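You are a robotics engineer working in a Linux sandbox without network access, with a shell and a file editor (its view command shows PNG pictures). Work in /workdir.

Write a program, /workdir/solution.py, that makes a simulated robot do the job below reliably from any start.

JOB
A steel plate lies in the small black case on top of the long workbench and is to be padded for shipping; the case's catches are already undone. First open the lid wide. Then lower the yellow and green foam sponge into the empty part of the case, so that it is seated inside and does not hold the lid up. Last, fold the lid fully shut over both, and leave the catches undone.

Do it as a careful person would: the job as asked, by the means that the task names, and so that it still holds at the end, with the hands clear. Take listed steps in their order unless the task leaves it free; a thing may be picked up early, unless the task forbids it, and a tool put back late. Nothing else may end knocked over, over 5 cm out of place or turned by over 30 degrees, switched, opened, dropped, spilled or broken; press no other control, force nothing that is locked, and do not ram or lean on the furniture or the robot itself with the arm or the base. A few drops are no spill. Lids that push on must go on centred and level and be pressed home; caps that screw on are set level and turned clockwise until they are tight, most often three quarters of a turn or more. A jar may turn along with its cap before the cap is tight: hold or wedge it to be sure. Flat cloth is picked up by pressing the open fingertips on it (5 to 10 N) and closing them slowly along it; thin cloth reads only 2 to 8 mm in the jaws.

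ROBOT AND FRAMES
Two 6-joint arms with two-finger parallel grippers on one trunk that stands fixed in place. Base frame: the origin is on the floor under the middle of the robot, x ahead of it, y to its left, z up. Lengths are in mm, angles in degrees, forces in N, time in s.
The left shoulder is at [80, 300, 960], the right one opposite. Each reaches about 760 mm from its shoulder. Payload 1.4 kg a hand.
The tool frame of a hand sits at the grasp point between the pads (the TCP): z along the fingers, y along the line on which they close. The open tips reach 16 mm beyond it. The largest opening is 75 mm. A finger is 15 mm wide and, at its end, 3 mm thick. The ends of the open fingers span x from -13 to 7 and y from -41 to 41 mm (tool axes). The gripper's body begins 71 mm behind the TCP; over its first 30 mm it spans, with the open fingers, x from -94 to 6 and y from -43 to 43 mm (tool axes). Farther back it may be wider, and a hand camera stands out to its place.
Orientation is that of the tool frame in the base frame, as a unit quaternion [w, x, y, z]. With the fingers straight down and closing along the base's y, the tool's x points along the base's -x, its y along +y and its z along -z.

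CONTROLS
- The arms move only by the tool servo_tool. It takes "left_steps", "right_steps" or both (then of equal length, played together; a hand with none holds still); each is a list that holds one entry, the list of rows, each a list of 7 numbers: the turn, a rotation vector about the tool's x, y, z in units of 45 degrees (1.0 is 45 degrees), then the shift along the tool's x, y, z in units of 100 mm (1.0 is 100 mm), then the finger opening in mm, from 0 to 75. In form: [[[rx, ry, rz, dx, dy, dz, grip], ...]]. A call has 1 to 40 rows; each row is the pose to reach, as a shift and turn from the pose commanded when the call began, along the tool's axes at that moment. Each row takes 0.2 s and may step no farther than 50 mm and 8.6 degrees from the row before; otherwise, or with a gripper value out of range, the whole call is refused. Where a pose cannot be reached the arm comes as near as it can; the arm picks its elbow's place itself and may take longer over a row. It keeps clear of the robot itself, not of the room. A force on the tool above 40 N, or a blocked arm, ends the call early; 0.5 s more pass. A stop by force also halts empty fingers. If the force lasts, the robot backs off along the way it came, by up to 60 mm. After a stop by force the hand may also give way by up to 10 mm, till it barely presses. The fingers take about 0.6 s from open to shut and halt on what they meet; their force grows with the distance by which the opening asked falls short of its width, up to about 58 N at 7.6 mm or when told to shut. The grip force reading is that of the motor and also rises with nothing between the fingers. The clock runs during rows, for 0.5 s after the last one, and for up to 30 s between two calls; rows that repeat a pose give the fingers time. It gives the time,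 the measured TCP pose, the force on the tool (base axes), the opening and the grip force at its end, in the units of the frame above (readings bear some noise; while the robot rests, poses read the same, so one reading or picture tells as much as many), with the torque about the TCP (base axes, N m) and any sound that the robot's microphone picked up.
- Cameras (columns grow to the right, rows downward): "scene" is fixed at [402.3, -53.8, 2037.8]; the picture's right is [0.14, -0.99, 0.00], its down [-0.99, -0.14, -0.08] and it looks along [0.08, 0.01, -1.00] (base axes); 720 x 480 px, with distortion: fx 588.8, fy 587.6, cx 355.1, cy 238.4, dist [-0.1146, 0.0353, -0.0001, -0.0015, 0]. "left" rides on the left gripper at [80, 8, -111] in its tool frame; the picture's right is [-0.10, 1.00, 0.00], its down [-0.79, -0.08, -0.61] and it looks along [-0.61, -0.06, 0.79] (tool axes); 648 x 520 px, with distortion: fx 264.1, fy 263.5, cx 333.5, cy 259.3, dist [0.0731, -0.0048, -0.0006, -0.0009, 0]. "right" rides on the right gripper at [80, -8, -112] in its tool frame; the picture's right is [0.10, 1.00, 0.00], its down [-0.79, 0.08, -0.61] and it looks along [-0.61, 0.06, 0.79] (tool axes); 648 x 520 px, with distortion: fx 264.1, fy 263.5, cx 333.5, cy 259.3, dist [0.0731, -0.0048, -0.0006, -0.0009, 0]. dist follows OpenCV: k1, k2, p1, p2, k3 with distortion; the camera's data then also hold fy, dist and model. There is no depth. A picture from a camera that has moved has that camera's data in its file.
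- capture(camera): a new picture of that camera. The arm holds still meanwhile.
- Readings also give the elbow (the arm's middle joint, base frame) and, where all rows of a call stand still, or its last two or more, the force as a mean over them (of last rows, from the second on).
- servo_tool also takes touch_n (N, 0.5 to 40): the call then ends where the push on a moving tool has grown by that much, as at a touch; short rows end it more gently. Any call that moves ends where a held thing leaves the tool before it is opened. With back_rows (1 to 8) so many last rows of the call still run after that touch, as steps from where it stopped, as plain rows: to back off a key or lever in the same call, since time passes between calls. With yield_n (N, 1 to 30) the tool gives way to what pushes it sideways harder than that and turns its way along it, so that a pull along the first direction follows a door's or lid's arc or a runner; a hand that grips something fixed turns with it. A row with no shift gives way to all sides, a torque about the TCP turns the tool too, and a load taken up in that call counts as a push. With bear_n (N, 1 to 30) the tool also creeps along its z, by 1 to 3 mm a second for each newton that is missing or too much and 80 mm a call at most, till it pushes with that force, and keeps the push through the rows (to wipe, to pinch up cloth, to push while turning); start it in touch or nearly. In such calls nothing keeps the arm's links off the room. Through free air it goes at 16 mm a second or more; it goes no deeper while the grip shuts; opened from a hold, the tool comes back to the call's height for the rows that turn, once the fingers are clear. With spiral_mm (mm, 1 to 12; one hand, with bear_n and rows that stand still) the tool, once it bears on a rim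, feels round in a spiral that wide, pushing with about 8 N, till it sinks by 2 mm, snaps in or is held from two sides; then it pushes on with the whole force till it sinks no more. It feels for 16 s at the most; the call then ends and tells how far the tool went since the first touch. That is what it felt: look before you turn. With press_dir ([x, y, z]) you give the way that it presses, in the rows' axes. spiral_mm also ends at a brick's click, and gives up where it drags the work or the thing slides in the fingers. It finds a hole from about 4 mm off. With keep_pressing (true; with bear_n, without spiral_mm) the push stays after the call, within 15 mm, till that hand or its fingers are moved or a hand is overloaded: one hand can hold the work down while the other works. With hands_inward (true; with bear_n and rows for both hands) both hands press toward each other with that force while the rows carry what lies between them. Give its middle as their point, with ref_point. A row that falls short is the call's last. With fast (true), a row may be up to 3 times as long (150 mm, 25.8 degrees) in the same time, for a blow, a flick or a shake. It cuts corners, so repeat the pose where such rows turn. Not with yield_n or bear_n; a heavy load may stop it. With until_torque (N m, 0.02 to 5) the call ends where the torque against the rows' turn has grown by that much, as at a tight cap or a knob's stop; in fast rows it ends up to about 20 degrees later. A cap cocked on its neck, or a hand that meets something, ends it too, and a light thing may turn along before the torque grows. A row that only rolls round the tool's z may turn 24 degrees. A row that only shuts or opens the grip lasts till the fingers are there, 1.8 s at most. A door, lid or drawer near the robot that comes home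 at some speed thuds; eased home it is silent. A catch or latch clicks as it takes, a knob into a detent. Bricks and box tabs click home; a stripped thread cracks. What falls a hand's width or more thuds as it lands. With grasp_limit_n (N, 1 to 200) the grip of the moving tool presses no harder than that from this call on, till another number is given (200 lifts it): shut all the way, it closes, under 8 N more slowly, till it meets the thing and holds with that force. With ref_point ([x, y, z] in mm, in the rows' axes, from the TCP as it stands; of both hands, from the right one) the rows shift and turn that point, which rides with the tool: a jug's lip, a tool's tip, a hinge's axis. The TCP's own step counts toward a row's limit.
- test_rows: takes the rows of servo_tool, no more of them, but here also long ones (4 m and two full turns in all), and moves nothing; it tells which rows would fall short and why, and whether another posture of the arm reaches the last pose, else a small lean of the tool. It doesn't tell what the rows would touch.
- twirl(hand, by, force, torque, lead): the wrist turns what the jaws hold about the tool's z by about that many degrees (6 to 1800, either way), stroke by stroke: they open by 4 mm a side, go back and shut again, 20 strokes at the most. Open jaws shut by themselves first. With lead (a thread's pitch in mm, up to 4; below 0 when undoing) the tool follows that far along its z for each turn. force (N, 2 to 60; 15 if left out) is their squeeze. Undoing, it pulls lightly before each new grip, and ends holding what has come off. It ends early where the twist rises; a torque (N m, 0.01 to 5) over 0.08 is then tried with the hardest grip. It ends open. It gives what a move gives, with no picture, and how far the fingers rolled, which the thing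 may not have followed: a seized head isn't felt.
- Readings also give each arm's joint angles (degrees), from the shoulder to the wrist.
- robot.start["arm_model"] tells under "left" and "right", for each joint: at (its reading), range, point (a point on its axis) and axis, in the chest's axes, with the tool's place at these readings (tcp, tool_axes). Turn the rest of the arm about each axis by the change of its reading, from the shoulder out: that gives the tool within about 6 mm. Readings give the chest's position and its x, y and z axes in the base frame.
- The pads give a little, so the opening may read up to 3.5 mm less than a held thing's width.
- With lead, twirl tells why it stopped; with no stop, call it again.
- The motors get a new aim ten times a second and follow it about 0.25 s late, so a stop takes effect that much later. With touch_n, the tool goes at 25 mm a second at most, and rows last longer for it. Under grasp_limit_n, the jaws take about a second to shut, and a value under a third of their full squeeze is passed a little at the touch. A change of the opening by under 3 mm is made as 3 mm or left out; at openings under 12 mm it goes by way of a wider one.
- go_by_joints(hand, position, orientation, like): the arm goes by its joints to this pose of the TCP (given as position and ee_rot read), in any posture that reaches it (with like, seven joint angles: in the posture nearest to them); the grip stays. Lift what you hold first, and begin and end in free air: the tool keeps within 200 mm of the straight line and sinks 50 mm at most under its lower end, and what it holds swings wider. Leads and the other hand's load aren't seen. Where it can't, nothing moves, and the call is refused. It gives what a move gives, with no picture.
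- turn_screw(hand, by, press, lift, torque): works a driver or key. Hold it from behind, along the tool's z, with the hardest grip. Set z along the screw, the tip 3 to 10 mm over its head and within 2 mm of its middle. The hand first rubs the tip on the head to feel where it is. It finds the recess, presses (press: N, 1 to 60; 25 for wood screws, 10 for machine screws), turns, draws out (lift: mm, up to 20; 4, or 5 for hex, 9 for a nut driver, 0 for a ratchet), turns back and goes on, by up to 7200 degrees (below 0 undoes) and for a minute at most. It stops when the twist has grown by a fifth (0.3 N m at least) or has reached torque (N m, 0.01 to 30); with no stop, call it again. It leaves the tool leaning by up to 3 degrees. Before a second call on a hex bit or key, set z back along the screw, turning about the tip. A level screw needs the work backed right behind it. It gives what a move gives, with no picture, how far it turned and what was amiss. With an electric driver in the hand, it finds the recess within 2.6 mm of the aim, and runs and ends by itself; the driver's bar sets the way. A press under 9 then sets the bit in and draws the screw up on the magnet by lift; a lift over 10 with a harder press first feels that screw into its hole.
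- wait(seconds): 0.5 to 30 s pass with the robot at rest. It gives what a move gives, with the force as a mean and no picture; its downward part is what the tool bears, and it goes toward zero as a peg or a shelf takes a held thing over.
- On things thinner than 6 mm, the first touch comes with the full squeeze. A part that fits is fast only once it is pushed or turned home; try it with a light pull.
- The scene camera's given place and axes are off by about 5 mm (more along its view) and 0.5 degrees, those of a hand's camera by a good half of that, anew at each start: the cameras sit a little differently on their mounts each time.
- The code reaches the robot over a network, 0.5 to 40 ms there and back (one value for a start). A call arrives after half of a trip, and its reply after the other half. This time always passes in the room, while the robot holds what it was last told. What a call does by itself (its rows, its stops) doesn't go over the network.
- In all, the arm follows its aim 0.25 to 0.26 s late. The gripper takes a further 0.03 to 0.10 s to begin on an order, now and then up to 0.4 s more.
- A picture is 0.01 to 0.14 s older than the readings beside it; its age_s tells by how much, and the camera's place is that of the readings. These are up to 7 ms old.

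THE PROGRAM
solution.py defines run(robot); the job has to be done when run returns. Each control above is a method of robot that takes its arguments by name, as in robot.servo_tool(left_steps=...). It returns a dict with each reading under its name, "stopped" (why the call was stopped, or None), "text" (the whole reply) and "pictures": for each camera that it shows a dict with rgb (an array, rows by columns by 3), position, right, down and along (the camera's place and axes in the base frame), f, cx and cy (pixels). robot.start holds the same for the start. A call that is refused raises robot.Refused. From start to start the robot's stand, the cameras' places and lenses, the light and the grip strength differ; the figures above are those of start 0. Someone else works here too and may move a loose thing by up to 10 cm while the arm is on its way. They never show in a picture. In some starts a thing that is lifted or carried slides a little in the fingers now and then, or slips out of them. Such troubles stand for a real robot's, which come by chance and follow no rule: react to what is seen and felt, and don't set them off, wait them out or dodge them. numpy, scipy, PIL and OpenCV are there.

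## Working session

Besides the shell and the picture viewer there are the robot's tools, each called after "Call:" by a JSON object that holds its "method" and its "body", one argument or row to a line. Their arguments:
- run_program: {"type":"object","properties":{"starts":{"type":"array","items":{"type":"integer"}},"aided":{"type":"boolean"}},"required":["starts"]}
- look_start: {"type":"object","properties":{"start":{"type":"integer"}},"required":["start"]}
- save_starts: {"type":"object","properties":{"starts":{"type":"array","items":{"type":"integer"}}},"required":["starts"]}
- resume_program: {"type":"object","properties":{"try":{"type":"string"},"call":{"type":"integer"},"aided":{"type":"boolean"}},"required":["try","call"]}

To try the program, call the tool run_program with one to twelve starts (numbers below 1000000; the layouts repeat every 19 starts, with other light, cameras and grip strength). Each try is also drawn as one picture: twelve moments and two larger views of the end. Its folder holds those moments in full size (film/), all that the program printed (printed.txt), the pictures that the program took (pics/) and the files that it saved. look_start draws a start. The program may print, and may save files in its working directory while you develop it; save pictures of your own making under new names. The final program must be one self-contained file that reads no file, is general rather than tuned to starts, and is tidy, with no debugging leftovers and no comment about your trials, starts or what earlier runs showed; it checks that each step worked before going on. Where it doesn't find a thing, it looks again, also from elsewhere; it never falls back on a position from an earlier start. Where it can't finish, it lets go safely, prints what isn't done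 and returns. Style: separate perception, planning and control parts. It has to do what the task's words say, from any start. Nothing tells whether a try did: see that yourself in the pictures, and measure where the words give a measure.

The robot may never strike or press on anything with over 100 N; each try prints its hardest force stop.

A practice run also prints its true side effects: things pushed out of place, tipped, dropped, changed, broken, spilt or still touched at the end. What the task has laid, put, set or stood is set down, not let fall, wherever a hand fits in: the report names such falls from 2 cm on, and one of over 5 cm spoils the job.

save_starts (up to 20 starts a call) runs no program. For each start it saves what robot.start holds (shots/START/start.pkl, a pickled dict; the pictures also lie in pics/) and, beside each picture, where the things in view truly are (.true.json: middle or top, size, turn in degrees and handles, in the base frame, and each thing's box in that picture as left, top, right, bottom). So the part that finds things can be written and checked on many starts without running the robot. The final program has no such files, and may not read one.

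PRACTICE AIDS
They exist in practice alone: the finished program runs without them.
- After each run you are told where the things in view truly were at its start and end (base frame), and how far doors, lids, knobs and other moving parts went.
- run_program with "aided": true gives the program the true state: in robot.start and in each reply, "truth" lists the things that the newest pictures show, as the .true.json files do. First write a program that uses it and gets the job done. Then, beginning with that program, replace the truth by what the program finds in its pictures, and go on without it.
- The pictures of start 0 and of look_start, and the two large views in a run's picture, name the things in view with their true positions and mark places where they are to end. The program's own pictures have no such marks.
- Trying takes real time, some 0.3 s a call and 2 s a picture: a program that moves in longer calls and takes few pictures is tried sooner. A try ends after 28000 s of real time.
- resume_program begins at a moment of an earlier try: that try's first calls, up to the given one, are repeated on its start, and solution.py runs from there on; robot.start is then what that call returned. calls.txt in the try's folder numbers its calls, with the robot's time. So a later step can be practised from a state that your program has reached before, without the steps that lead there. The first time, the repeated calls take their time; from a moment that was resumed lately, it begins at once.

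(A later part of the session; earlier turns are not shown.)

```bash
cd /workdir; python3 -c "
import json,pickle,numpy as np
for i in range(19):
    t=json.load(open(f'shots/{i}/pics/000_scene.true.json'))['things']
    s=pickle.load(open(f'shots/{i}/start.pkl','rb'))
    p=s['pictures']['scene']
    print('==',i,'cam',p['position'],p['along'],p['f'],s['chest position'],s['left_position'],s['right_position'])
    for x in t:
        n=x['name']
        if 'catch' in n and 'small' not in n: continue
        if 'small' in n or 'sponge' in n or 'plate' in n:
            print('  ',{k:v for k,v in x.items() if k not in('box','moves','tilt')})
        else: print('     other:',n,x.get('centre'))
"
python3 -c "
from PIL import Image
import pickle
for k in range(0,19,6):
    W=Image.new('RGB',(720*2,480*3))
    for j,i in enumerate(range(k,min(k+6,19))):
        s=pickle.load(open(f'/workdir/shots/{i}/start.pkl','rb'))
        W.paste(Image.fromarray(s['pictures']['scene']['rgb']),((j%2)*720,(j//2)*480))
    W.save(f'/tmp/m{k}.png')
"
```

```text
== 0 cam [ 402.3  -53.8 2037.8] [ 0.083   0.012  -0.9965] 588.8 [-0.1, -0.0, 960.0] [306.9, 300.4, 885.1] [307.0, -299.0, 884.6]
   {'name': 'small socket case lid', 'centre': [580.0, -70.0, 969.0], 'handles': [[528.0, 27.0, 969.0]], 'axis': [0.88, 0.47, 0.0], 'pivot': [632.0, -167.0, 958.0], 'now': -0.0, 'shut_open': [0.0, 105.0]}
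   {'name': 'sponge', 'centre': [470.0, 140.0, 936.0], 'corners': [[425.0, 110.0, 923.0], [515.0, 110.0, 923.0], [515.0, 170.0, 923.0], [425.0, 170.0, 923.0]], 'top_z': 952.0}
     other: oily rag [518.0, 280.0, 924.0]
   {'name': 'small socket case right catch', 'centre': [428.0, 4.0, 953.0], 'handles': [[424.0, 13.0, 954.0]], 'axis': [-0.88, -0.47, 0.0], 'pivot': [439.0, -15.0, 948.0], 'now': 80.0, 'shut_open': [0.0, 80.0]}
     other: bench mat [492.0, -601.0, 920.0]
   {'name': 'small socket case', 'centre': [571.0, -53.0, 939.0], 'size': [300.0, 258.0, 38.0], 'yaw': -152.0, 'foot_top_z': [920.0, 958.0], 'handles': [[514.0, 54.0, 944.0]]}
   {'name': 'small socket case left catch', 'centre': [603.0, 97.0, 953.0], 'handles': [[599.0, 106.0, 954.0]], 'axis': [-0.88, -0.47, 0.0], 'pivot': [613.0, 78.0, 948.0], 'now': 80.0, 'shut_open': [0.0, 80.0]}
   {'name': 'steel plate', 'centre': [641.0, -38.0, 931.0], 'size': [200.0, 120.0, 12.0], 'yaw': -62.0, 'foot_top_z': [925.0, 937.0]}
== 1 cam [ 395.4 -205.7 2015. ] [ 0.0882  0.1358 -0.9868] 588.8 [-0.1, -0.1, 959.9] [307.6, 297.7, 885.3] [306.1, -300.2, 884.5]
   {'name': 'small socket case lid', 'centre': [580.0, -120.0, 969.0], 'handles': [[528.0, -23.0, 969.0]], 'axis': [0.88, 0.47, 0.0], 'pivot': [632.0, -217.0, 958.0], 'now': -0.0, 'shut_open': [0.0, 105.0]}
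   {'name': 'sponge', 'centre': [470.0, 90.0, 936.0], 'corners': [[425.0, 60.0, 923.0], [515.0, 60.0, 923.0], [515.0, 120.0, 923.0], [425.0, 120.0, 923.0]], 'top_z': 952.0}
     other: oily rag [518.0, 230.0, 924.0]
   {'name': 'small socket case right catch', 'centre': [428.0, -46.0, 953.0], 'handles': [[424.0, -37.0, 954.0]], 'axis': [-0.88, -0.47, 0.0], 'pivot': [439.0, -65.0, 948.0], 'now': 80.0, 'shut_open': [0.0, 80.0]}
   {'name': 'small socket case', 'centre': [571.0, -103.0, 939.0], 'size': [300.0, 258.0, 38.0], 'yaw': -152.0, 'foot_top_z': [920.0, 958.0], 'handles': [[514.0, 4.0, 944.0]]}
   {'name': 'small socket case left catch', 'centre': [603.0, 47.0, 953.0], 'handles': [[599.0, 56.0, 954.0]], 'axis': [-0.88, -0.47, 0.0], 'pivot': [613.0, 28.0, 948.0], 'now': 80.0, 'shut_open': [0.0, 80.0]}
     other: bench mat [492.0, -651.0, 920.0]
   {'name': 'steel plate', 'centre': [641.0, -88.0, 931.0], 'size': [200.0, 120.0, 12.0], 'yaw': -62.0, 'foot_top_z': [925.0, 937.0]}
== 2 cam [ 369.5  -35.3 2072.6] [ 0.0737  0.0499 -0.996 ] 588.8 [0.2, 0.1, 960.0] [305.5, 300.5, 1033.1] [237.6, -460.8, 1034.1]
   {'name': 'small socket case lid', 'centre': [530.0, -20.0, 969.0], 'handles': [[478.0, 77.0, 969.0]], 'axis': [0.88, 0.47, 0.0], 'pivot': [582.0, -117.0, 958.0], 'now': -0.0, 'shut_open': [0.0, 105.0]}
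   {'name': 'sponge', 'centre': [420.0, 190.0, 936.0], 'corners': [[375.0, 160.0, 923.0], [465.0, 160.0, 923.0], [465.0, 220.0, 923.0], [375.0, 220.0, 923.0]], 'top_z': 952.0}
     other: oily rag [468.0, 330.0, 924.0]
     other: bench mat [442.0, -551.0, 920.0]
   {'name': 'small socket case right catch', 'centre': [378.0, 54.0, 953.0], 'handles': [[374.0, 63.0, 954.0]], 'axis': [-0.88, -0.47, 0.0], 'pivot': [389.0, 35.0, 948.0], 'now': 80.0, 'shut_open': [0.0, 80.0]}
   {'name': 'small socket case left catch', 'centre': [553.0, 147.0, 953.0], 'handles': [[549.0, 156.0, 954.0]], 'axis': [-0.88, -0.47, 0.0], 'pivot': [563.0, 128.0, 948.0], 'now': 80.0, 'shut_open': [0.0, 80.0]}
   {'name': 'small socket case', 'centre': [521.0, -3.0, 939.0], 'size': [300.0, 258.0, 38.0], 'yaw': -152.0, 'foot_top_z': [920.0, 958.0], 'handles': [[464.0, 104.0, 944.0]]}
     other: paper cut list [710.0, 360.0, 920.0]
== 3 cam [  -4.    59.2 2292.2] [ 0.4082 -0.0699 -0.9102] 588.8 [0.0, -0.1, 960.1] [308.5, 299.8, 885.4] [306.4, -300.4, 884.9]
   {'name': 'small socket case lid', 'centre': [580.0, -70.0, 969.0], 'handles': [[528.0, 27.0, 969.0]], 'axis': [0.88, 0.47, 0.0], 'pivot': [632.0, -167.0, 958.0], 'now': -0.0, 'shut_open': [0.0, 105.0]}
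   {'name': 'sponge', 'centre': [470.0, 140.0, 936.0], 'corners': [[425.0, 110.0, 923.0], [515.0, 110.0, 923.0], [515.0, 170.0, 923.0], [425.0, 170.0, 923.0]], 'top_z': 952.0}
     other: oily rag [518.0, 280.0, 924.0]
   {'name': 'small socket case right catch', 'centre': [428.0, 4.0, 953.0], 'handles': [[424.0, 13.0, 954.0]], 'axis': [-0.88, -0.47, 0.0], 'pivot': [439.0, -15.0, 948.0], 'now': 80.0, 'shut_open': [0.0, 80.0]}
     other: bench mat [492.0, -601.0, 920.0]
   {'name': 'small socket case', 'centre': [571.0, -53.0, 939.0], 'size': [300.0, 258.0, 38.0], 'yaw': -152.0, 'foot_top_z': [920.0, 958.0], 'handles': [[514.0, 54.0, 944.0]]}
   {'name': 'small socket case left catch', 'centre': [603.0, 97.0, 953.0], 'handles': [[599.0, 106.0, 954.0]], 'axis': [-0.88, -0.47, 0.0], 'pivot': [613.0, 78.0, 948.0], 'now': 80.0, 'shut_open': [0.0, 80.0]}
   {'name': 'steel plate', 'centre': [641.0, -38.0, 931.0], 'size': [200.0, 120.0, 12.0], 'yaw': -62.0, 'foot_top_z': [925.0, 937.0]}
== 4 cam [ 485.2  118.3 2035.7] [-0.0361 -0.2378 -0.9706] 588.8 [0.2, 0.0, 960.0] [308.1, 298.0, 885.4] [305.3, -299.9, 884.3]
   {'name': 'small socket case lid', 'centre': [580.0, -120.0, 969.0], 'handles': [[528.0, -23.0, 969.0]], 'axis': [0.88, 0.47, 0.0], 'pivot': [632.0, -217.0, 958.0], 'now': -0.0, 'shut_open': [0.0, 105.0]}
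   {'name': 'sponge', 'centre': [470.0, 90.0, 936.0], 'corners': [[425.0, 60.0, 923.0], [515.0, 60.0, 923.0], [515.0, 120.0, 923.0], [425.0, 120.0, 923.0]], 'top_z': 952.0}
     other: oily rag [518.0, 230.0, 924.0]
   {'name': 'small socket case right catch', 'centre': [428.0, -46.0, 953.0], 'handles': [[424.0, -37.0, 954.0]], 'axis': [-0.88, -0.47, 0.0], 'pivot': [439.0, -65.0, 948.0], 'now': 80.0, 'shut_open': [0.0, 80.0]}
   {'name': 'small socket case', 'centre': [571.0, -103.0, 939.0], 'size': [300.0, 258.0, 38.0], 'yaw': -152.0, 'foot_top_z': [920.0, 958.0], 'handles': [[514.0, 4.0, 944.0]]}
   {'name': 'small socket case left catch', 'centre': [603.0, 47.0, 953.0], 'handles': [[599.0, 56.0, 954.0]], 'axis': [-0.88, -0.47, 0.0], 'pivot': [613.0, 28.0, 948.0], 'now': 80.0, 'shut_open': [0.0, 80.0]}
     other: bench mat [492.0, -651.0, 920.0]
   {'name': 'steel plate', 'centre': [641.0, -88.0, 931.0], 'size': [200.0, 120.0, 12.0], 'yaw': -62.0, 'foot_top_z': [925.0, 937.0]}
== 5 cam [ 543.9 -312.5 2037.6] [-0.1049  0.3584 -0.9277] 588.8 [0.1, 0.1, 960.1] [304.8, 300.9, 1032.8] [236.4, -463.2, 1034.6]
   {'name': 'small socket case lid', 'centre': [530.0, -20.0, 969.0], 'handles': [[478.0, 77.0, 969.0]], 'axis': [0.88, 0.47, 0.0], 'pivot': [582.0, -117.0, 958.0], 'now': -0.0, 'shut_open': [0.0, 105.0]}
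   {'name': 'sponge', 'centre': [420.0, 190.0, 936.0], 'corners': [[375.0, 160.0, 923.0], [465.0, 160.0, 923.0], [465.0, 220.0, 923.0], [375.0, 220.0, 923.0]], 'top_z': 952.0}
     other: oily rag [468.0, 330.0, 924.0]
     other: bench mat [442.0, -551.0, 920.0]
   {'name': 'small socket case right catch', 'centre': [378.0, 54.0, 953.0], 'handles': [[374.0, 63.0, 954.0]], 'axis': [-0.88, -0.47, 0.0], 'pivot': [389.0, 35.0, 948.0], 'now': 80.0, 'shut_open': [0.0, 80.0]}
   {'name': 'small socket case left catch', 'centre': [553.0, 147.0, 953.0], 'handles': [[549.0, 156.0, 954.0]], 'axis': [-0.88, -0.47, 0.0], 'pivot': [563.0, 128.0, 948.0], 'now': 80.0, 'shut_open': [0.0, 80.0]}
   {'name': 'small socket case', 'centre': [521.0, -3.0, 939.0], 'size': [300.0, 258.0, 38.0], 'yaw': -152.0, 'foot_top_z': [920.0, 958.0], 'handles': [[464.0, 104.0, 944.0]]}
   {'name': 'steel plate', 'centre': [591.0, 12.0, 931.0], 'size': [200.0, 120.0, 12.0], 'yaw': -62.0, 'foot_top_z': [925.0, 937.0]}
     other: paper cut list [710.0, 360.0, 920.0]
== 6 cam [ 391.   -63.9 2036.2] [ 0.0984  0.0265 -0.9948] 588.8 [-0.1, -0.0, 960.2] [303.2, 300.3, 890.6] [306.3, -297.6, 884.2]
   {'name': 'small socket case lid', 'centre': [580.0, -70.0, 969.0], 'handles': [[528.0, 27.0, 969.0]], 'axis': [0.88, 0.47, 0.0], 'pivot': [632.0, -167.0, 958.0], 'now': -0.0, 'shut_open': [0.0, 105.0]}
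   {'name': 'sponge', 'centre': [470.0, 140.0, 936.0], 'corners': [[425.0, 110.0, 923.0], [515.0, 110.0, 923.0], [515.0, 170.0, 923.0], [425.0, 170.0, 923.0]], 'top_z': 952.0}
     other: oily rag [518.0, 280.0, 924.0]
   {'name': 'small socket case right catch', 'centre': [428.0, 4.0, 953.0], 'handles': [[424.0, 13.0, 954.0]], 'axis': [-0.88, -0.47, 0.0], 'pivot': [439.0, -15.0, 948.0], 'now': 80.0, 'shut_open': [0.0, 80.0]}
     other: bench mat [492.0, -601.0, 920.0]
   {'name': 'small socket case', 'centre': [571.0, -53.0, 939.0], 'size': [300.0, 258.0, 38.0], 'yaw': -152.0, 'foot_top_z': [920.0, 958.0], 'handles': [[514.0, 54.0, 944.0]]}
   {'name': 'small socket case left catch', 'centre': [603.0, 97.0, 953.0], 'handles': [[599.0, 106.0, 954.0]], 'axis': [-0.88, -0.47, 0.0], 'pivot': [613.0, 78.0, 948.0], 'now': 80.0, 'shut_open': [0.0, 80.0]}
== 7 cam [ 250.8  110.9 2007.4] [ 0.2509 -0.2098 -0.945 ] 417.0 [0.1, 0.1, 960.1] [308.1, 301.9, 885.2] [306.5, -302.2, 884.5]
   {'name': 'small socket case lid', 'centre': [580.0, -120.0, 969.0], 'handles': [[528.0, -23.0, 969.0]], 'axis': [0.88, 0.47, 0.0], 'pivot': [632.0, -217.0, 958.0], 'now': -0.0, 'shut_open': [0.0, 105.0]}
   {'name': 'sponge', 'centre': [470.0, 90.0, 936.0], 'corners': [[425.0, 60.0, 923.0], [515.0, 60.0, 923.0], [515.0, 120.0, 923.0], [425.0, 120.0, 923.0]], 'top_z': 952.0}
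     other: oily rag [518.0, 230.0, 924.0]
   {'name': 'small socket case right catch', 'centre': [428.0, -46.0, 953.0], 'handles': [[424.0, -37.0, 954.0]], 'axis': [-0.88, -0.47, 0.0], 'pivot': [439.0, -65.0, 948.0], 'now': 80.0, 'shut_open': [0.0, 80.0]}
   {'name': 'small socket case', 'centre': [571.0, -103.0, 939.0], 'size': [300.0, 258.0, 38.0], 'yaw': -152.0, 'foot_top_z': [920.0, 958.0], 'handles': [[514.0, 4.0, 944.0]]}
     other: bench mat [492.0, -651.0, 920.0]
   {'name': 'small socket case left catch', 'centre': [603.0, 47.0, 953.0], 'handles': [[599.0, 56.0, 954.0]], 'axis': [-0.88, -0.47, 0.0], 'pivot': [613.0, 28.0, 948.0], 'now': 80.0, 'shut_open': [0.0, 80.0]}
== 8 cam [  82.3   12.  1993.5] [ 0.3577 -0.1386 -0.9235] 466.1 [-0.1, 0.2, 960.0] [306.1, 298.0, 1033.8] [237.9, -464.5, 1035.2]
   {'name': 'small socket case lid', 'centre': [530.0, -20.0, 969.0], 'handles': [[478.0, 77.0, 969.0]], 'axis': [0.88, 0.47, 0.0], 'pivot': [582.0, -117.0, 958.0], 'now': -0.0, 'shut_open': [0.0, 105.0]}
   {'name': 'sponge', 'centre': [420.0, 190.0, 936.0], 'corners': [[375.0, 160.0, 923.0], [465.0, 160.0, 923.0], [465.0, 220.0, 923.0], [375.0, 220.0, 923.0]], 'top_z': 952.0}
     other: oily rag [468.0, 330.0, 924.0]
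     other: bench mat [442.0, -551.0, 920.0]
   {'name': 'small socket case right catch', 'centre': [378.0, 54.0, 953.0], 'handles': [[374.0, 63.0, 954.0]], 'axis': [-0.88, -0.47, 0.0], 'pivot': [389.0, 35.0, 948.0], 'now': 80.0, 'shut_open': [0.0, 80.0]}
   {'name': 'small socket case left catch', 'centre': [553.0, 147.0, 953.0], 'handles': [[549.0, 156.0, 954.0]], 'axis': [-0.88, -0.47, 0.0], 'pivot': [563.0, 128.0, 948.0], 'now': 80.0, 'shut_open': [0.0, 80.0]}
   {'name': 'small socket case', 'centre': [521.0, -3.0, 939.0], 'size': [300.0, 258.0, 38.0], 'yaw': -152.0, 'foot_top_z': [920.0, 958.0], 'handles': [[464.0, 104.0, 944.0]]}
     other: paper cut list [710.0, 360.0, 920.0]
== 9 cam [ 562.3  -19.8 2039.5] [-0.0671 -0.0156 -0.9976] 588.8 [-0.0, -0.0, 960.0] [305.9, 300.4, 884.3] [306.2, -299.5, 884.7]
   {'name': 'small socket case lid', 'centre': [580.0, -70.0, 969.0], 'handles': [[528.0, 27.0, 969.0]], 'axis': [0.88, 0.47, 0.0], 'pivot': [632.0, -167.0, 958.0], 'now': -0.0, 'shut_open': [0.0, 105.0]}
   {'name': 'sponge', 'centre': [470.0, 140.0, 936.0], 'corners': [[425.0, 110.0, 923.0], [515.0, 110.0, 923.0], [515.0, 170.0, 923.0], [425.0, 170.0, 923.0]], 'top_z': 952.0}
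     other: oily rag [518.0, 280.0, 924.0]
   {'name': 'small socket case right catch', 'centre': [428.0, 4.0, 953.0], 'handles': [[424.0, 13.0, 954.0]], 'axis': [-0.88, -0.47, 0.0], 'pivot': [439.0, -15.0, 948.0], 'now': 80.0, 'shut_open': [0.0, 80.0]}
     other: bench mat [492.0, -601.0, 920.0]
   {'name': 'small socket case', 'centre': [571.0, -53.0, 939.0], 'size': [300.0, 258.0, 38.0], 'yaw': -152.0, 'foot_top_z': [920.0, 958.0], 'handles': [[514.0, 54.0, 944.0]]}
   {'name': 'small socket case left catch', 'centre': [603.0, 97.0, 953.0], 'handles': [[599.0, 106.0, 954.0]], 'axis': [-0.88, -0.47, 0.0], 'pivot': [613.0, 78.0, 948.0], 'now': 80.0, 'shut_open': [0.0, 80.0]}
   {'name': 'steel plate', 'centre': [641.0, -38.0, 931.0], 'size': [200.0, 120.0, 12.0], 'yaw': -62.0, 'foot_top_z': [925.0, 937.0]}
== 10 cam [ 262.8 -268.7 1973.3] [ 0.2285  0.2059 -0.9515] 588.8 [0.1, 0.1, 960.0] [306.9, 299.1, 885.0] [306.2, -300.6, 884.2]
   {'name': 'small socket case lid', 'centre': [580.0, -120.0, 969.0], 'handles': [[528.0, -23.0, 969.0]], 'axis': [0.88, 0.47, 0.0], 'pivot': [632.0, -217.0, 958.0], 'now': -0.0, 'shut_open': [0.0, 105.0]}
   {'name': 'sponge', 'centre': [470.0, 90.0, 936.0], 'corners': [[425.0, 60.0, 923.0], [515.0, 60.0, 923.0], [515.0, 120.0, 923.0], [425.0, 120.0, 923.0]], 'top_z': 952.0}
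     other: oily rag [518.0, 230.0, 924.0]
   {'name': 'small socket case right catch', 'centre': [428.0, -46.0, 953.0], 'handles': [[424.0, -37.0, 954.0]], 'axis': [-0.88, -0.47, 0.0], 'pivot': [439.0, -65.0, 948.0], 'now': 80.0, 'shut_open': [0.0, 80.0]}
   {'name': 'small socket case', 'centre': [571.0, -103.0, 939.0], 'size': [300.0, 258.0, 38.0], 'yaw': -152.0, 'foot_top_z': [920.0, 958.0], 'handles': [[514.0, 4.0, 944.0]]}
   {'name': 'small socket case left catch', 'centre': [603.0, 47.0, 953.0], 'handles': [[599.0, 56.0, 954.0]], 'axis': [-0.88, -0.47, 0.0], 'pivot': [613.0, 28.0, 948.0], 'now': 80.0, 'shut_open': [0.0, 80.0]}
     other: bench mat [492.0, -651.0, 920.0]
   {'name': 'steel plate', 'centre': [641.0, -88.0, 931.0], 'size': [200.0, 120.0, 12.0], 'yaw': -62.0, 'foot_top_z': [925.0, 937.0]}
== 11 cam [ 535.1 -282.3 2048. ] [-0.0972  0.3299 -0.939 ] 588.8 [0.0, 0.0, 960.0] [305.1, 299.9, 1033.0] [237.9, -461.1, 1033.8]
   {'name': 'small socket case lid', 'centre': [530.0, -20.0, 969.0], 'handles': [[478.0, 77.0, 969.0]], 'axis': [0.88, 0.47, 0.0], 'pivot': [582.0, -117.0, 958.0], 'now': -0.0, 'shut_open': [0.0, 105.0]}
   {'name': 'sponge', 'centre': [420.0, 190.0, 936.0], 'corners': [[375.0, 160.0, 923.0], [465.0, 160.0, 923.0], [465.0, 220.0, 923.0], [375.0, 220.0, 923.0]], 'top_z': 952.0}
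     other: oily rag [468.0, 330.0, 924.0]
     other: bench mat [442.0, -551.0, 920.0]
   {'name': 'small socket case right catch', 'centre': [378.0, 54.0, 953.0], 'handles': [[374.0, 63.0, 954.0]], 'axis': [-0.88, -0.47, 0.0], 'pivot': [389.0, 35.0, 948.0], 'now': 80.0, 'shut_open': [0.0, 80.0]}
   {'name': 'small socket case left catch', 'centre': [553.0, 147.0, 953.0], 'handles': [[549.0, 156.0, 954.0]], 'axis': [-0.88, -0.47, 0.0], 'pivot': [563.0, 128.0, 948.0], 'now': 80.0, 'shut_open': [0.0, 80.0]}
   {'name': 'small socket case', 'centre': [521.0, -3.0, 939.0], 'size': [300.0, 258.0, 38.0], 'yaw': -152.0, 'foot_top_z': [920.0, 958.0], 'handles': [[464.0, 104.0, 944.0]]}
   {'name': 'steel plate', 'centre': [591.0, 12.0, 931.0], 'size': [200.0, 120.0, 12.0], 'yaw': -62.0, 'foot_top_z': [925.0, 937.0]}
     other: paper cut list [710.0, 360.0, 920.0]
== 12 cam [ 282.9   71.9 2019.1] [ 0.2248 -0.181  -0.9574] 439.2 [-0.1, 0.0, 960.0] [306.1, 300.3, 884.9] [306.7, -302.0, 884.4]
   {'name': 'small socket case lid', 'centre': [580.0, -120.0, 969.0], 'handles': [[528.0, -23.0, 969.0]], 'axis': [0.88, 0.47, 0.0], 'pivot': [632.0, -217.0, 958.0], 'now': -0.0, 'shut_open': [0.0, 105.0]}
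   {'name': 'sponge', 'centre': [470.0, 90.0, 936.0], 'corners': [[425.0, 60.0, 923.0], [515.0, 60.0, 923.0], [515.0, 120.0, 923.0], [425.0, 120.0, 923.0]], 'top_z': 952.0}
     other: oily rag [518.0, 230.0, 924.0]
   {'name': 'small socket case right catch', 'centre': [428.0, -46.0, 953.0], 'handles': [[424.0, -37.0, 954.0]], 'axis': [-0.88, -0.47, 0.0], 'pivot': [439.0, -65.0, 948.0], 'now': 80.0, 'shut_open': [0.0, 80.0]}
   {'name': 'small socket case', 'centre': [571.0, -103.0, 939.0], 'size': [300.0, 258.0, 38.0], 'yaw': -152.0, 'foot_top_z': [920.0, 958.0], 'handles': [[514.0, 4.0, 944.0]]}
     other: bench mat [492.0, -651.0, 920.0]
   {'name': 'small socket case left catch', 'centre': [603.0, 47.0, 953.0], 'handles': [[599.0, 56.0, 954.0]], 'axis': [-0.88, -0.47, 0.0], 'pivot': [613.0, 28.0, 948.0], 'now': 80.0, 'shut_open': [0.0, 80.0]}
== 13 cam [ 523.4 -258.1 2055.6] [-0.0857  0.3043 -0.9487] 588.8 [-0.0, -0.1, 960.1] [304.3, 301.2, 1033.2] [236.4, -462.8, 1034.3]
   {'name': 'small socket case lid', 'centre': [530.0, -20.0, 969.0], 'handles': [[478.0, 77.0, 969.0]], 'axis': [0.88, 0.47, 0.0], 'pivot': [582.0, -117.0, 958.0], 'now': -0.0, 'shut_open': [0.0, 105.0]}
   {'name': 'sponge', 'centre': [420.0, 190.0, 936.0], 'corners': [[375.0, 160.0, 923.0], [465.0, 160.0, 923.0], [465.0, 220.0, 923.0], [375.0, 220.0, 923.0]], 'top_z': 952.0}
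     other: oily rag [468.0, 330.0, 924.0]
     other: bench mat [442.0, -551.0, 920.0]
   {'name': 'small socket case right catch', 'centre': [378.0, 54.0, 953.0], 'handles': [[374.0, 63.0, 954.0]], 'axis': [-0.88, -0.47, 0.0], 'pivot': [389.0, 35.0, 948.0], 'now': 80.0, 'shut_open': [0.0, 80.0]}
   {'name': 'small socket case left catch', 'centre': [553.0, 147.0, 953.0], 'handles': [[549.0, 156.0, 954.0]], 'axis': [-0.88, -0.47, 0.0], 'pivot': [563.0, 128.0, 948.0], 'now': 80.0, 'shut_open': [0.0, 80.0]}
   {'name': 'small socket case', 'centre': [521.0, -3.0, 939.0], 'size': [300.0, 258.0, 38.0], 'yaw': -152.0, 'foot_top_z': [920.0, 958.0], 'handles': [[464.0, 104.0, 944.0]]}
     other: paper cut list [710.0, 360.0, 920.0]
== 14 cam [ 234.3 -310.7 2023.8] [ 0.1886  0.3226 -0.9275] 588.8 [-0.2, -0.0, 960.0] [306.0, 302.9, 1032.9] [237.8, -460.7, 1034.0]
   {'name': 'small socket case lid', 'centre': [530.0, -20.0, 969.0], 'handles': [[478.0, 77.0, 969.0]], 'axis': [0.88, 0.47, 0.0], 'pivot': [582.0, -117.0, 958.0], 'now': -0.0, 'shut_open': [0.0, 105.0]}
   {'name': 'sponge', 'centre': [420.0, 190.0, 936.0], 'corners': [[375.0, 160.0, 923.0], [465.0, 160.0, 923.0], [465.0, 220.0, 923.0], [375.0, 220.0, 923.0]], 'top_z': 952.0}
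     other: oily rag [468.0, 330.0, 924.0]
     other: bench mat [442.0, -551.0, 920.0]
   {'name': 'small socket case right catch', 'centre': [378.0, 54.0, 953.0], 'handles': [[374.0, 63.0, 954.0]], 'axis': [-0.88, -0.47, 0.0], 'pivot': [389.0, 35.0, 948.0], 'now': 80.0, 'shut_open': [0.0, 80.0]}
   {'name': 'small socket case left catch', 'centre': [553.0, 147.0, 953.0], 'handles': [[549.0, 156.0, 954.0]], 'axis': [-0.88, -0.47, 0.0], 'pivot': [563.0, 128.0, 948.0], 'now': 80.0, 'shut_open': [0.0, 80.0]}
   {'name': 'small socket case', 'centre': [521.0, -3.0, 939.0], 'size': [300.0, 258.0, 38.0], 'yaw': -152.0, 'foot_top_z': [920.0, 958.0], 'handles': [[464.0, 104.0, 944.0]]}
     other: paper cut list [710.0, 360.0, 920.0]
== 15 cam [ 222.8  -69.4 2046.9] [ 0.2393  0.0984 -0.9659] 588.8 [0.0, 0.3, 960.0] [306.7, 302.6, 1032.5] [236.9, -463.4, 1034.6]
   {'name': 'small socket case lid', 'centre': [530.0, -20.0, 969.0], 'handles': [[478.0, 77.0, 969.0]], 'axis': [0.88, 0.47, 0.0], 'pivot': [582.0, -117.0, 958.0], 'now': -0.0, 'shut_open': [0.0, 105.0]}
   {'name': 'sponge', 'centre': [420.0, 190.0, 936.0], 'corners': [[375.0, 160.0, 923.0], [465.0, 160.0, 923.0], [465.0, 220.0, 923.0], [375.0, 220.0, 923.0]], 'top_z': 952.0}
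     other: oily rag [468.0, 330.0, 924.0]
     other: bench mat [442.0, -551.0, 920.0]
   {'name': 'small socket case right catch', 'centre': [378.0, 54.0, 953.0], 'handles': [[374.0, 63.0, 954.0]], 'axis': [-0.88, -0.47, 0.0], 'pivot': [389.0, 35.0, 948.0], 'now': 80.0, 'shut_open': [0.0, 80.0]}
   {'name': 'small socket case left catch', 'centre': [553.0, 147.0, 953.0], 'handles': [[549.0, 156.0, 954.0]], 'axis': [-0.88, -0.47, 0.0], 'pivot': [563.0, 128.0, 948.0], 'now': 80.0, 'shut_open': [0.0, 80.0]}
   {'name': 'small socket case', 'centre': [521.0, -3.0, 939.0], 'size': [300.0, 258.0, 38.0], 'yaw': -152.0, 'foot_top_z': [920.0, 958.0], 'handles': [[464.0, 104.0, 944.0]]}
     other: paper cut list [710.0, 360.0, 920.0]
== 16 cam [ 149.2   21.3 2021. ] [ 0.2541 -0.1475 -0.9559] 459.1 [0.3, -0.0, 960.0] [306.0, 298.1, 1033.1] [236.3, -463.3, 1034.6]
   {'name': 'small socket case lid', 'centre': [530.0, -20.0, 969.0], 'handles': [[478.0, 77.0, 969.0]], 'axis': [0.88, 0.47, 0.0], 'pivot': [582.0, -117.0, 958.0], 'now': -0.0, 'shut_open': [0.0, 105.0]}
   {'name': 'sponge', 'centre': [420.0, 190.0, 936.0], 'corners': [[375.0, 160.0, 923.0], [465.0, 160.0, 923.0], [465.0, 220.0, 923.0], [375.0, 220.0, 923.0]], 'top_z': 952.0}
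     other: oily rag [468.0, 330.0, 924.0]
     other: bench mat [442.0, -551.0, 920.0]
   {'name': 'small socket case right catch', 'centre': [378.0, 54.0, 953.0], 'handles': [[374.0, 63.0, 954.0]], 'axis': [-0.88, -0.47, 0.0], 'pivot': [389.0, 35.0, 948.0], 'now': 80.0, 'shut_open': [0.0, 80.0]}
   {'name': 'small socket case left catch', 'centre': [553.0, 147.0, 953.0], 'handles': [[549.0, 156.0, 954.0]], 'axis': [-0.88, -0.47, 0.0], 'pivot': [563.0, 128.0, 948.0], 'now': 80.0, 'shut_open': [0.0, 80.0]}
   {'name': 'small socket case', 'centre': [521.0, -3.0, 939.0], 'size': [300.0, 258.0, 38.0], 'yaw': -152.0, 'foot_top_z': [920.0, 958.0], 'handles': [[464.0, 104.0, 944.0]]}
     other: paper cut list [710.0, 360.0, 920.0]
== 17 cam [ 247.4 -250.3 2031.6] [ 0.1788  0.2659 -0.9473] 588.8 [-0.0, 0.0, 960.0] [306.1, 300.5, 1030.5] [242.2, -464.5, 1034.3]
   {'name': 'small socket case lid', 'centre': [530.0, -20.0, 969.0], 'handles': [[478.0, 77.0, 969.0]], 'axis': [0.88, 0.47, 0.0], 'pivot': [582.0, -117.0, 958.0], 'now': -0.0, 'shut_open': [0.0, 105.0]}
   {'name': 'sponge', 'centre': [420.0, 190.0, 936.0], 'corners': [[375.0, 160.0, 923.0], [465.0, 160.0, 923.0], [465.0, 220.0, 923.0], [375.0, 220.0, 923.0]], 'top_z': 952.0}
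     other: oily rag [468.0, 330.0, 924.0]
     other: bench mat [442.0, -551.0, 920.0]
   {'name': 'small socket case right catch', 'centre': [378.0, 54.0, 953.0], 'handles': [[374.0, 63.0, 954.0]], 'axis': [-0.88, -0.47, 0.0], 'pivot': [389.0, 35.0, 948.0], 'now': 80.0, 'shut_open': [0.0, 80.0]}
   {'name': 'small socket case left catch', 'centre': [553.0, 147.0, 953.0], 'handles': [[549.0, 156.0, 954.0]], 'axis': [-0.88, -0.47, 0.0], 'pivot': [563.0, 128.0, 948.0], 'now': 80.0, 'shut_open': [0.0, 80.0]}
   {'name': 'small socket case', 'centre': [521.0, -3.0, 939.0], 'size': [300.0, 258.0, 38.0], 'yaw': -152.0, 'foot_top_z': [920.0, 958.0], 'handles': [[464.0, 104.0, 944.0]]}
     other: paper cut list [710.0, 360.0, 920.0]
== 18 cam [ 407.  -248.7 2059.6] [ 0.0186  0.2776 -0.9605] 588.8 [-0.1, 0.1, 960.2] [305.5, 297.9, 1032.6] [236.5, -462.0, 1034.2]
   {'name': 'small socket case lid', 'centre': [530.0, -20.0, 969.0], 'handles': [[478.0, 77.0, 969.0]], 'axis': [0.88, 0.47, 0.0], 'pivot': [582.0, -117.0, 958.0], 'now': -0.0, 'shut_open': [0.0, 105.0]}
   {'name': 'sponge', 'centre': [420.0, 190.0, 936.0], 'corners': [[375.0, 160.0, 923.0], [465.0, 160.0, 923.0], [465.0, 220.0, 923.0], [375.0, 220.0, 923.0]], 'top_z': 952.0}
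     other: oily rag [468.0, 330.0, 924.0]
     other: bench mat [442.0, -551.0, 920.0]
   {'name': 'small socket case right catch', 'centre': [378.0, 54.0, 953.0], 'handles': [[374.0, 63.0, 954.0]], 'axis': [-0.88, -0.47, 0.0], 'pivot': [389.0, 35.0, 948.0], 'now': 80.0, 'shut_open': [0.0, 80.0]}
   {'name': 'small socket case left catch', 'centre': [553.0, 147.0, 953.0], 'handles': [[549.0, 156.0, 954.0]], 'axis': [-0.88, -0.47, 0.0], 'pivot': [563.0, 128.0, 948.0], 'now': 80.0, 'shut_open': [0.0, 80.0]}
   {'name': 'small socket case', 'centre': [521.0, -3.0, 939.0], 'size': [300.0, 258.0, 38.0], 'yaw': -152.0, 'foot_top_z': [920.0, 958.0], 'handles': [[464.0, 104.0, 944.0]]}
   {'name': 'steel plate', 'centre': [591.0, 12.0, 931.0], 'size': [200.0, 120.0, 12.0], 'yaw': -62.0, 'foot_top_z': [925.0, 937.0]}
     other: paper cut list [710.0, 360.0, 920.0]
```

View /tmp/m0.png

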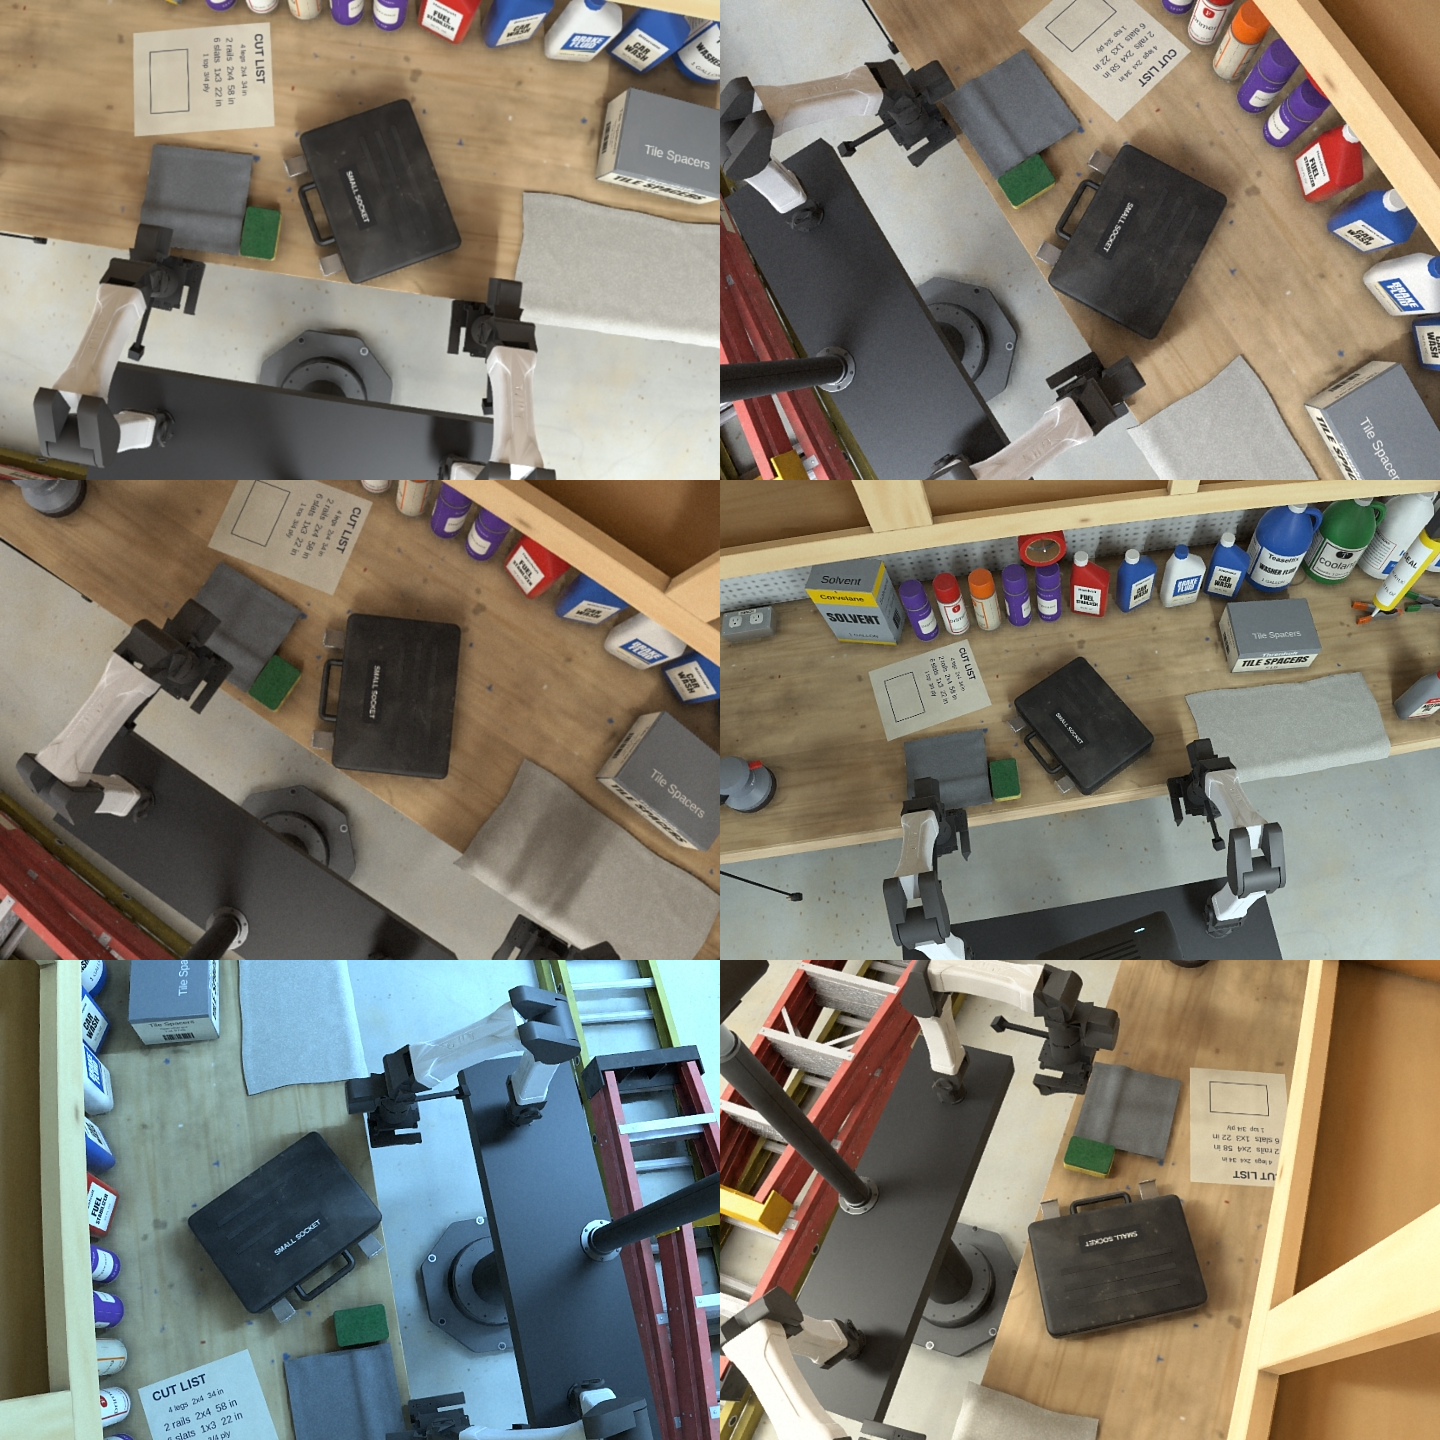

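View /tmp/m6.png

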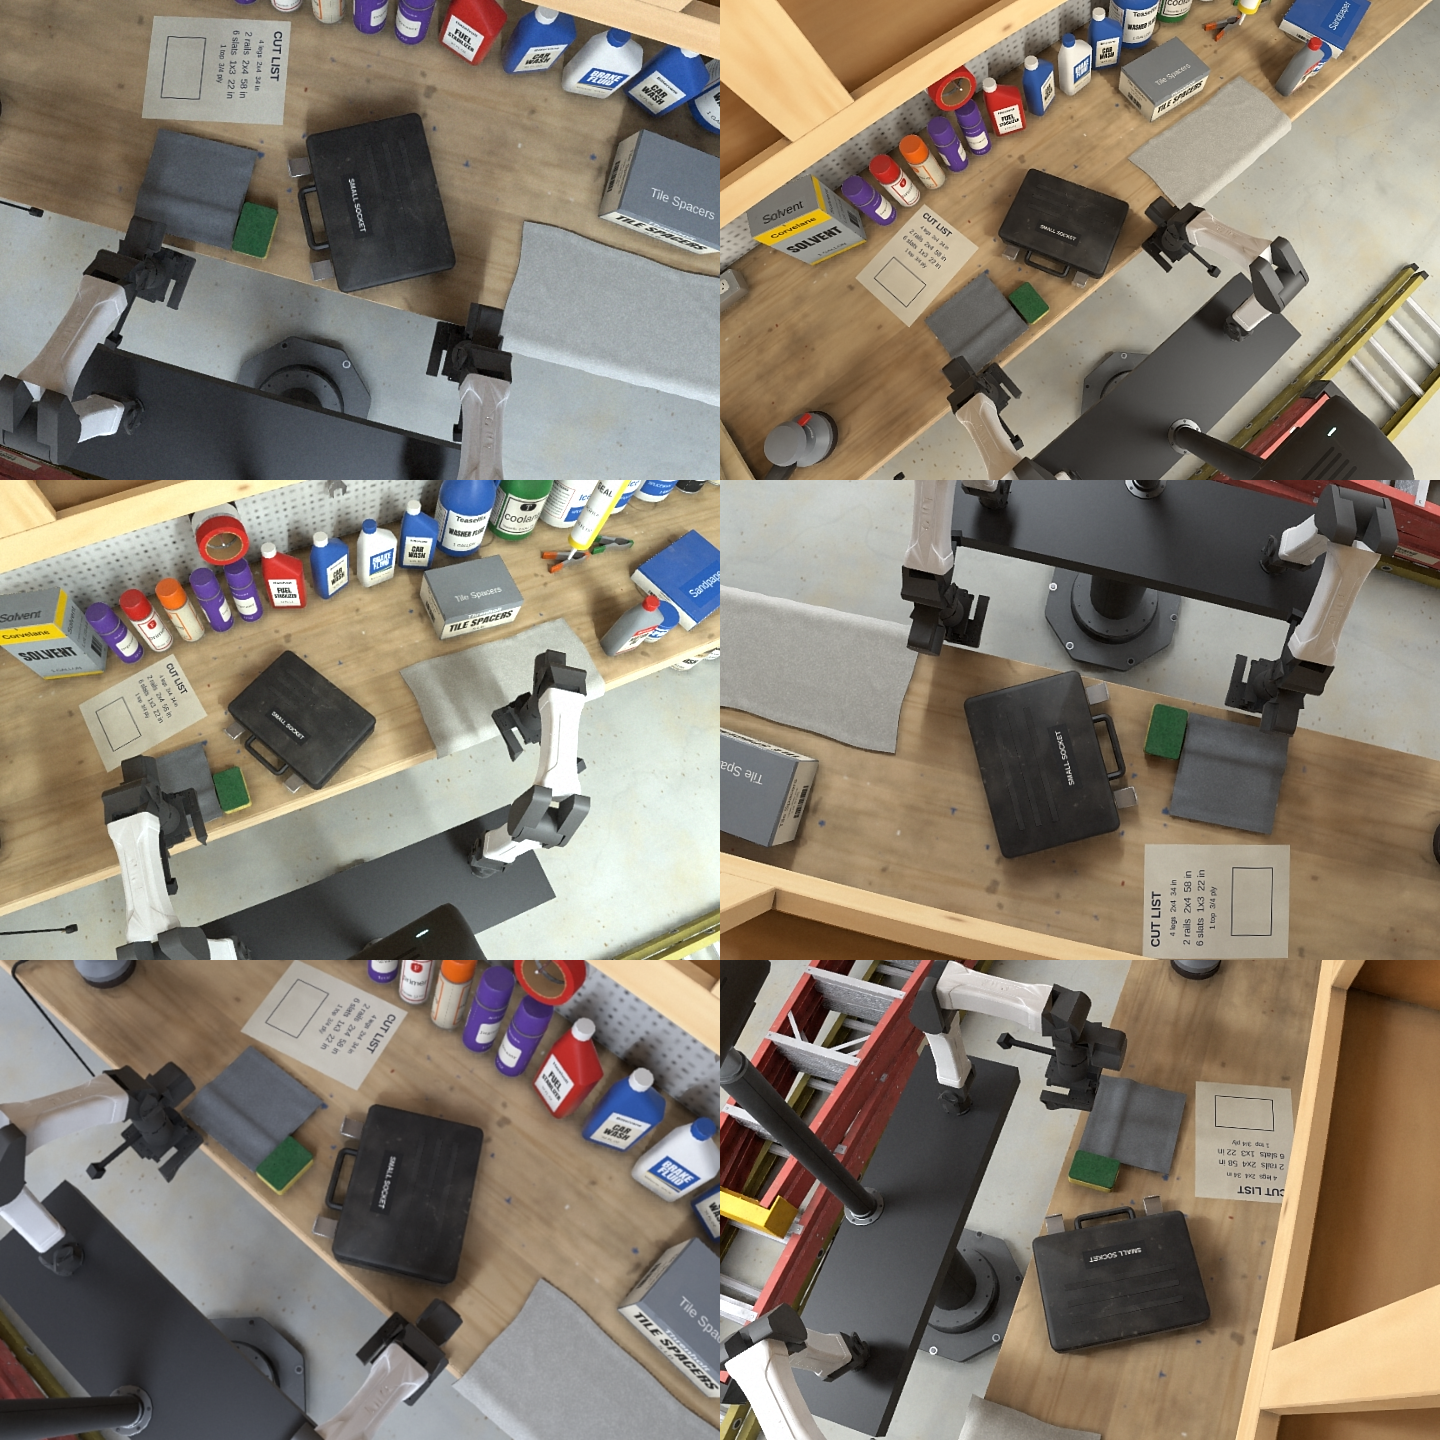

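View /tmp/m12.png

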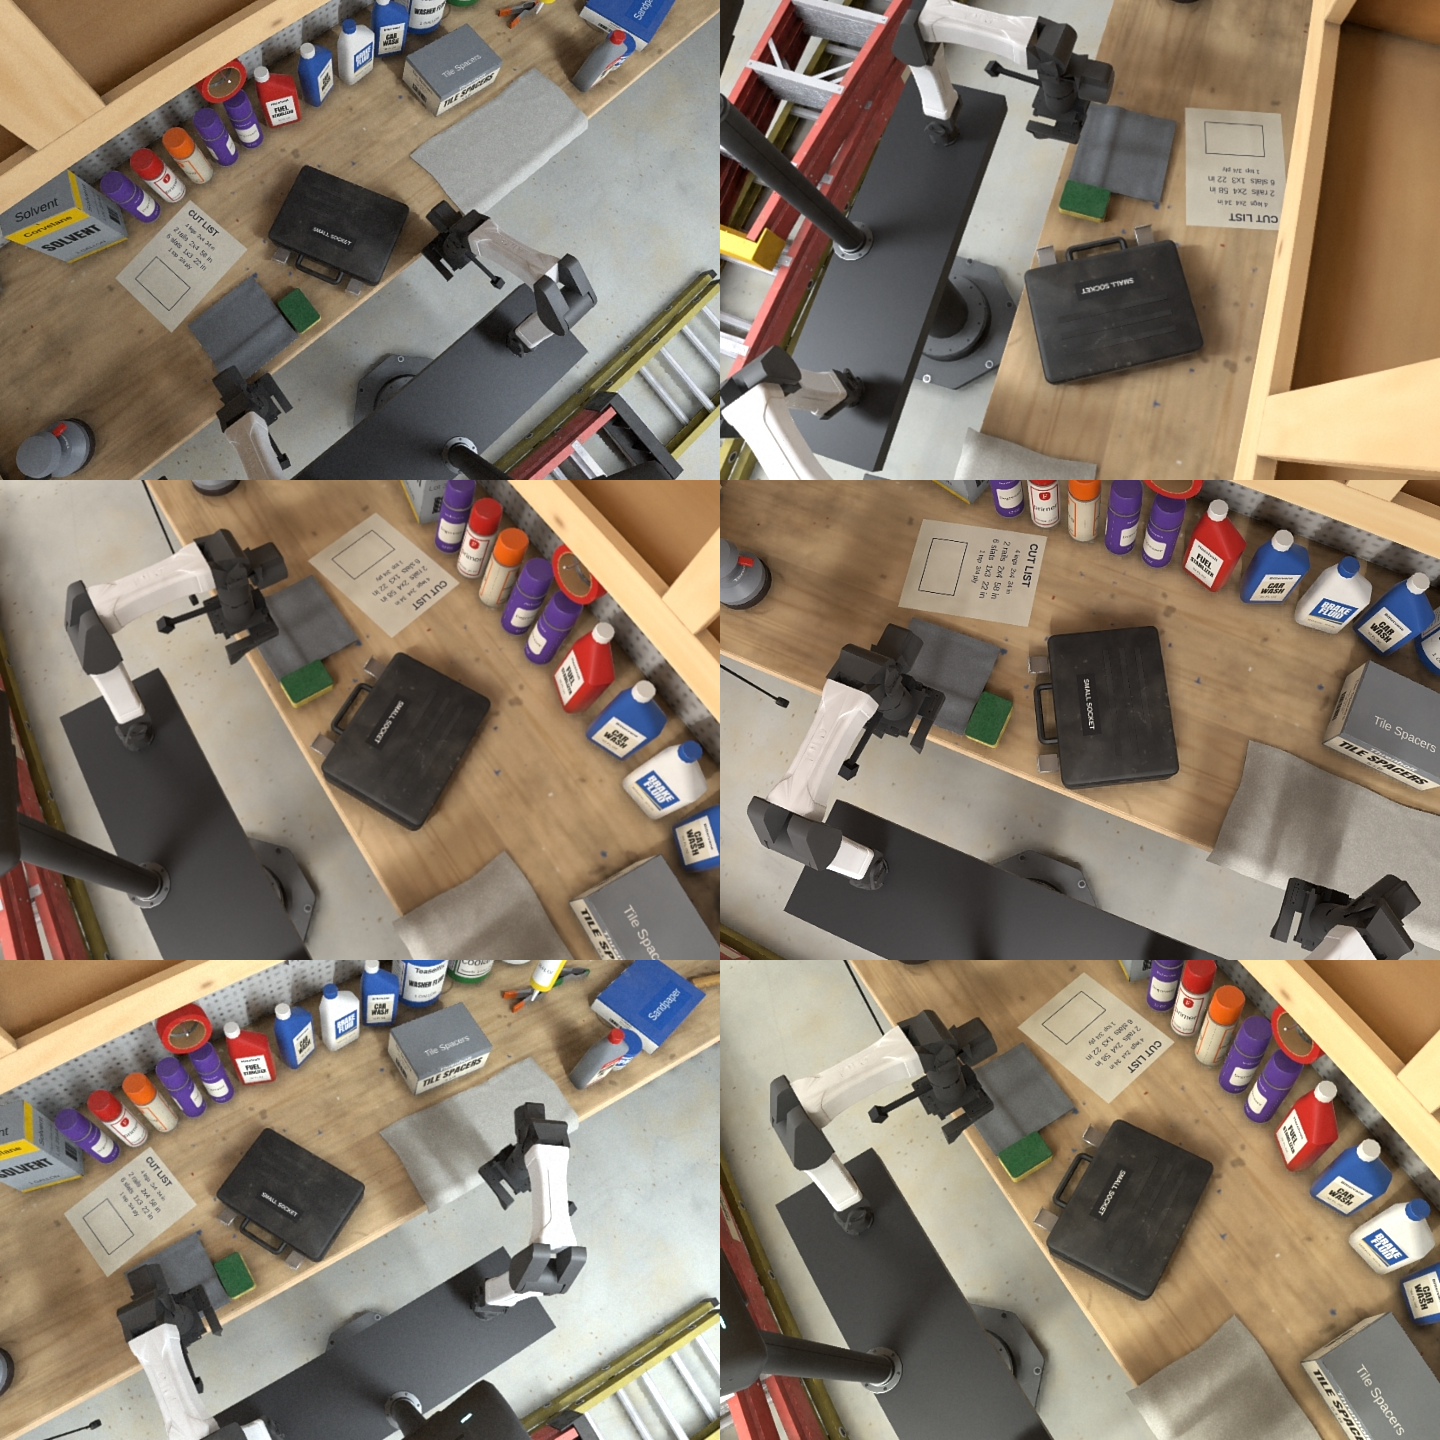

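```bash
cd /workdir; python3 -c "
from PIL import Image
import pickle
s=pickle.load(open('shots/3/start.pkl','rb'))
a=Image.fromarray(s['pictures']['scene']['rgb']).crop((250,160,450,340)).resize((1000,900),Image.LANCZOS)
a=a.point(lambda v:int(255*(v/255)**0.6))
a.save('/tmp/z.png')
"
```

```text
(no output)
```

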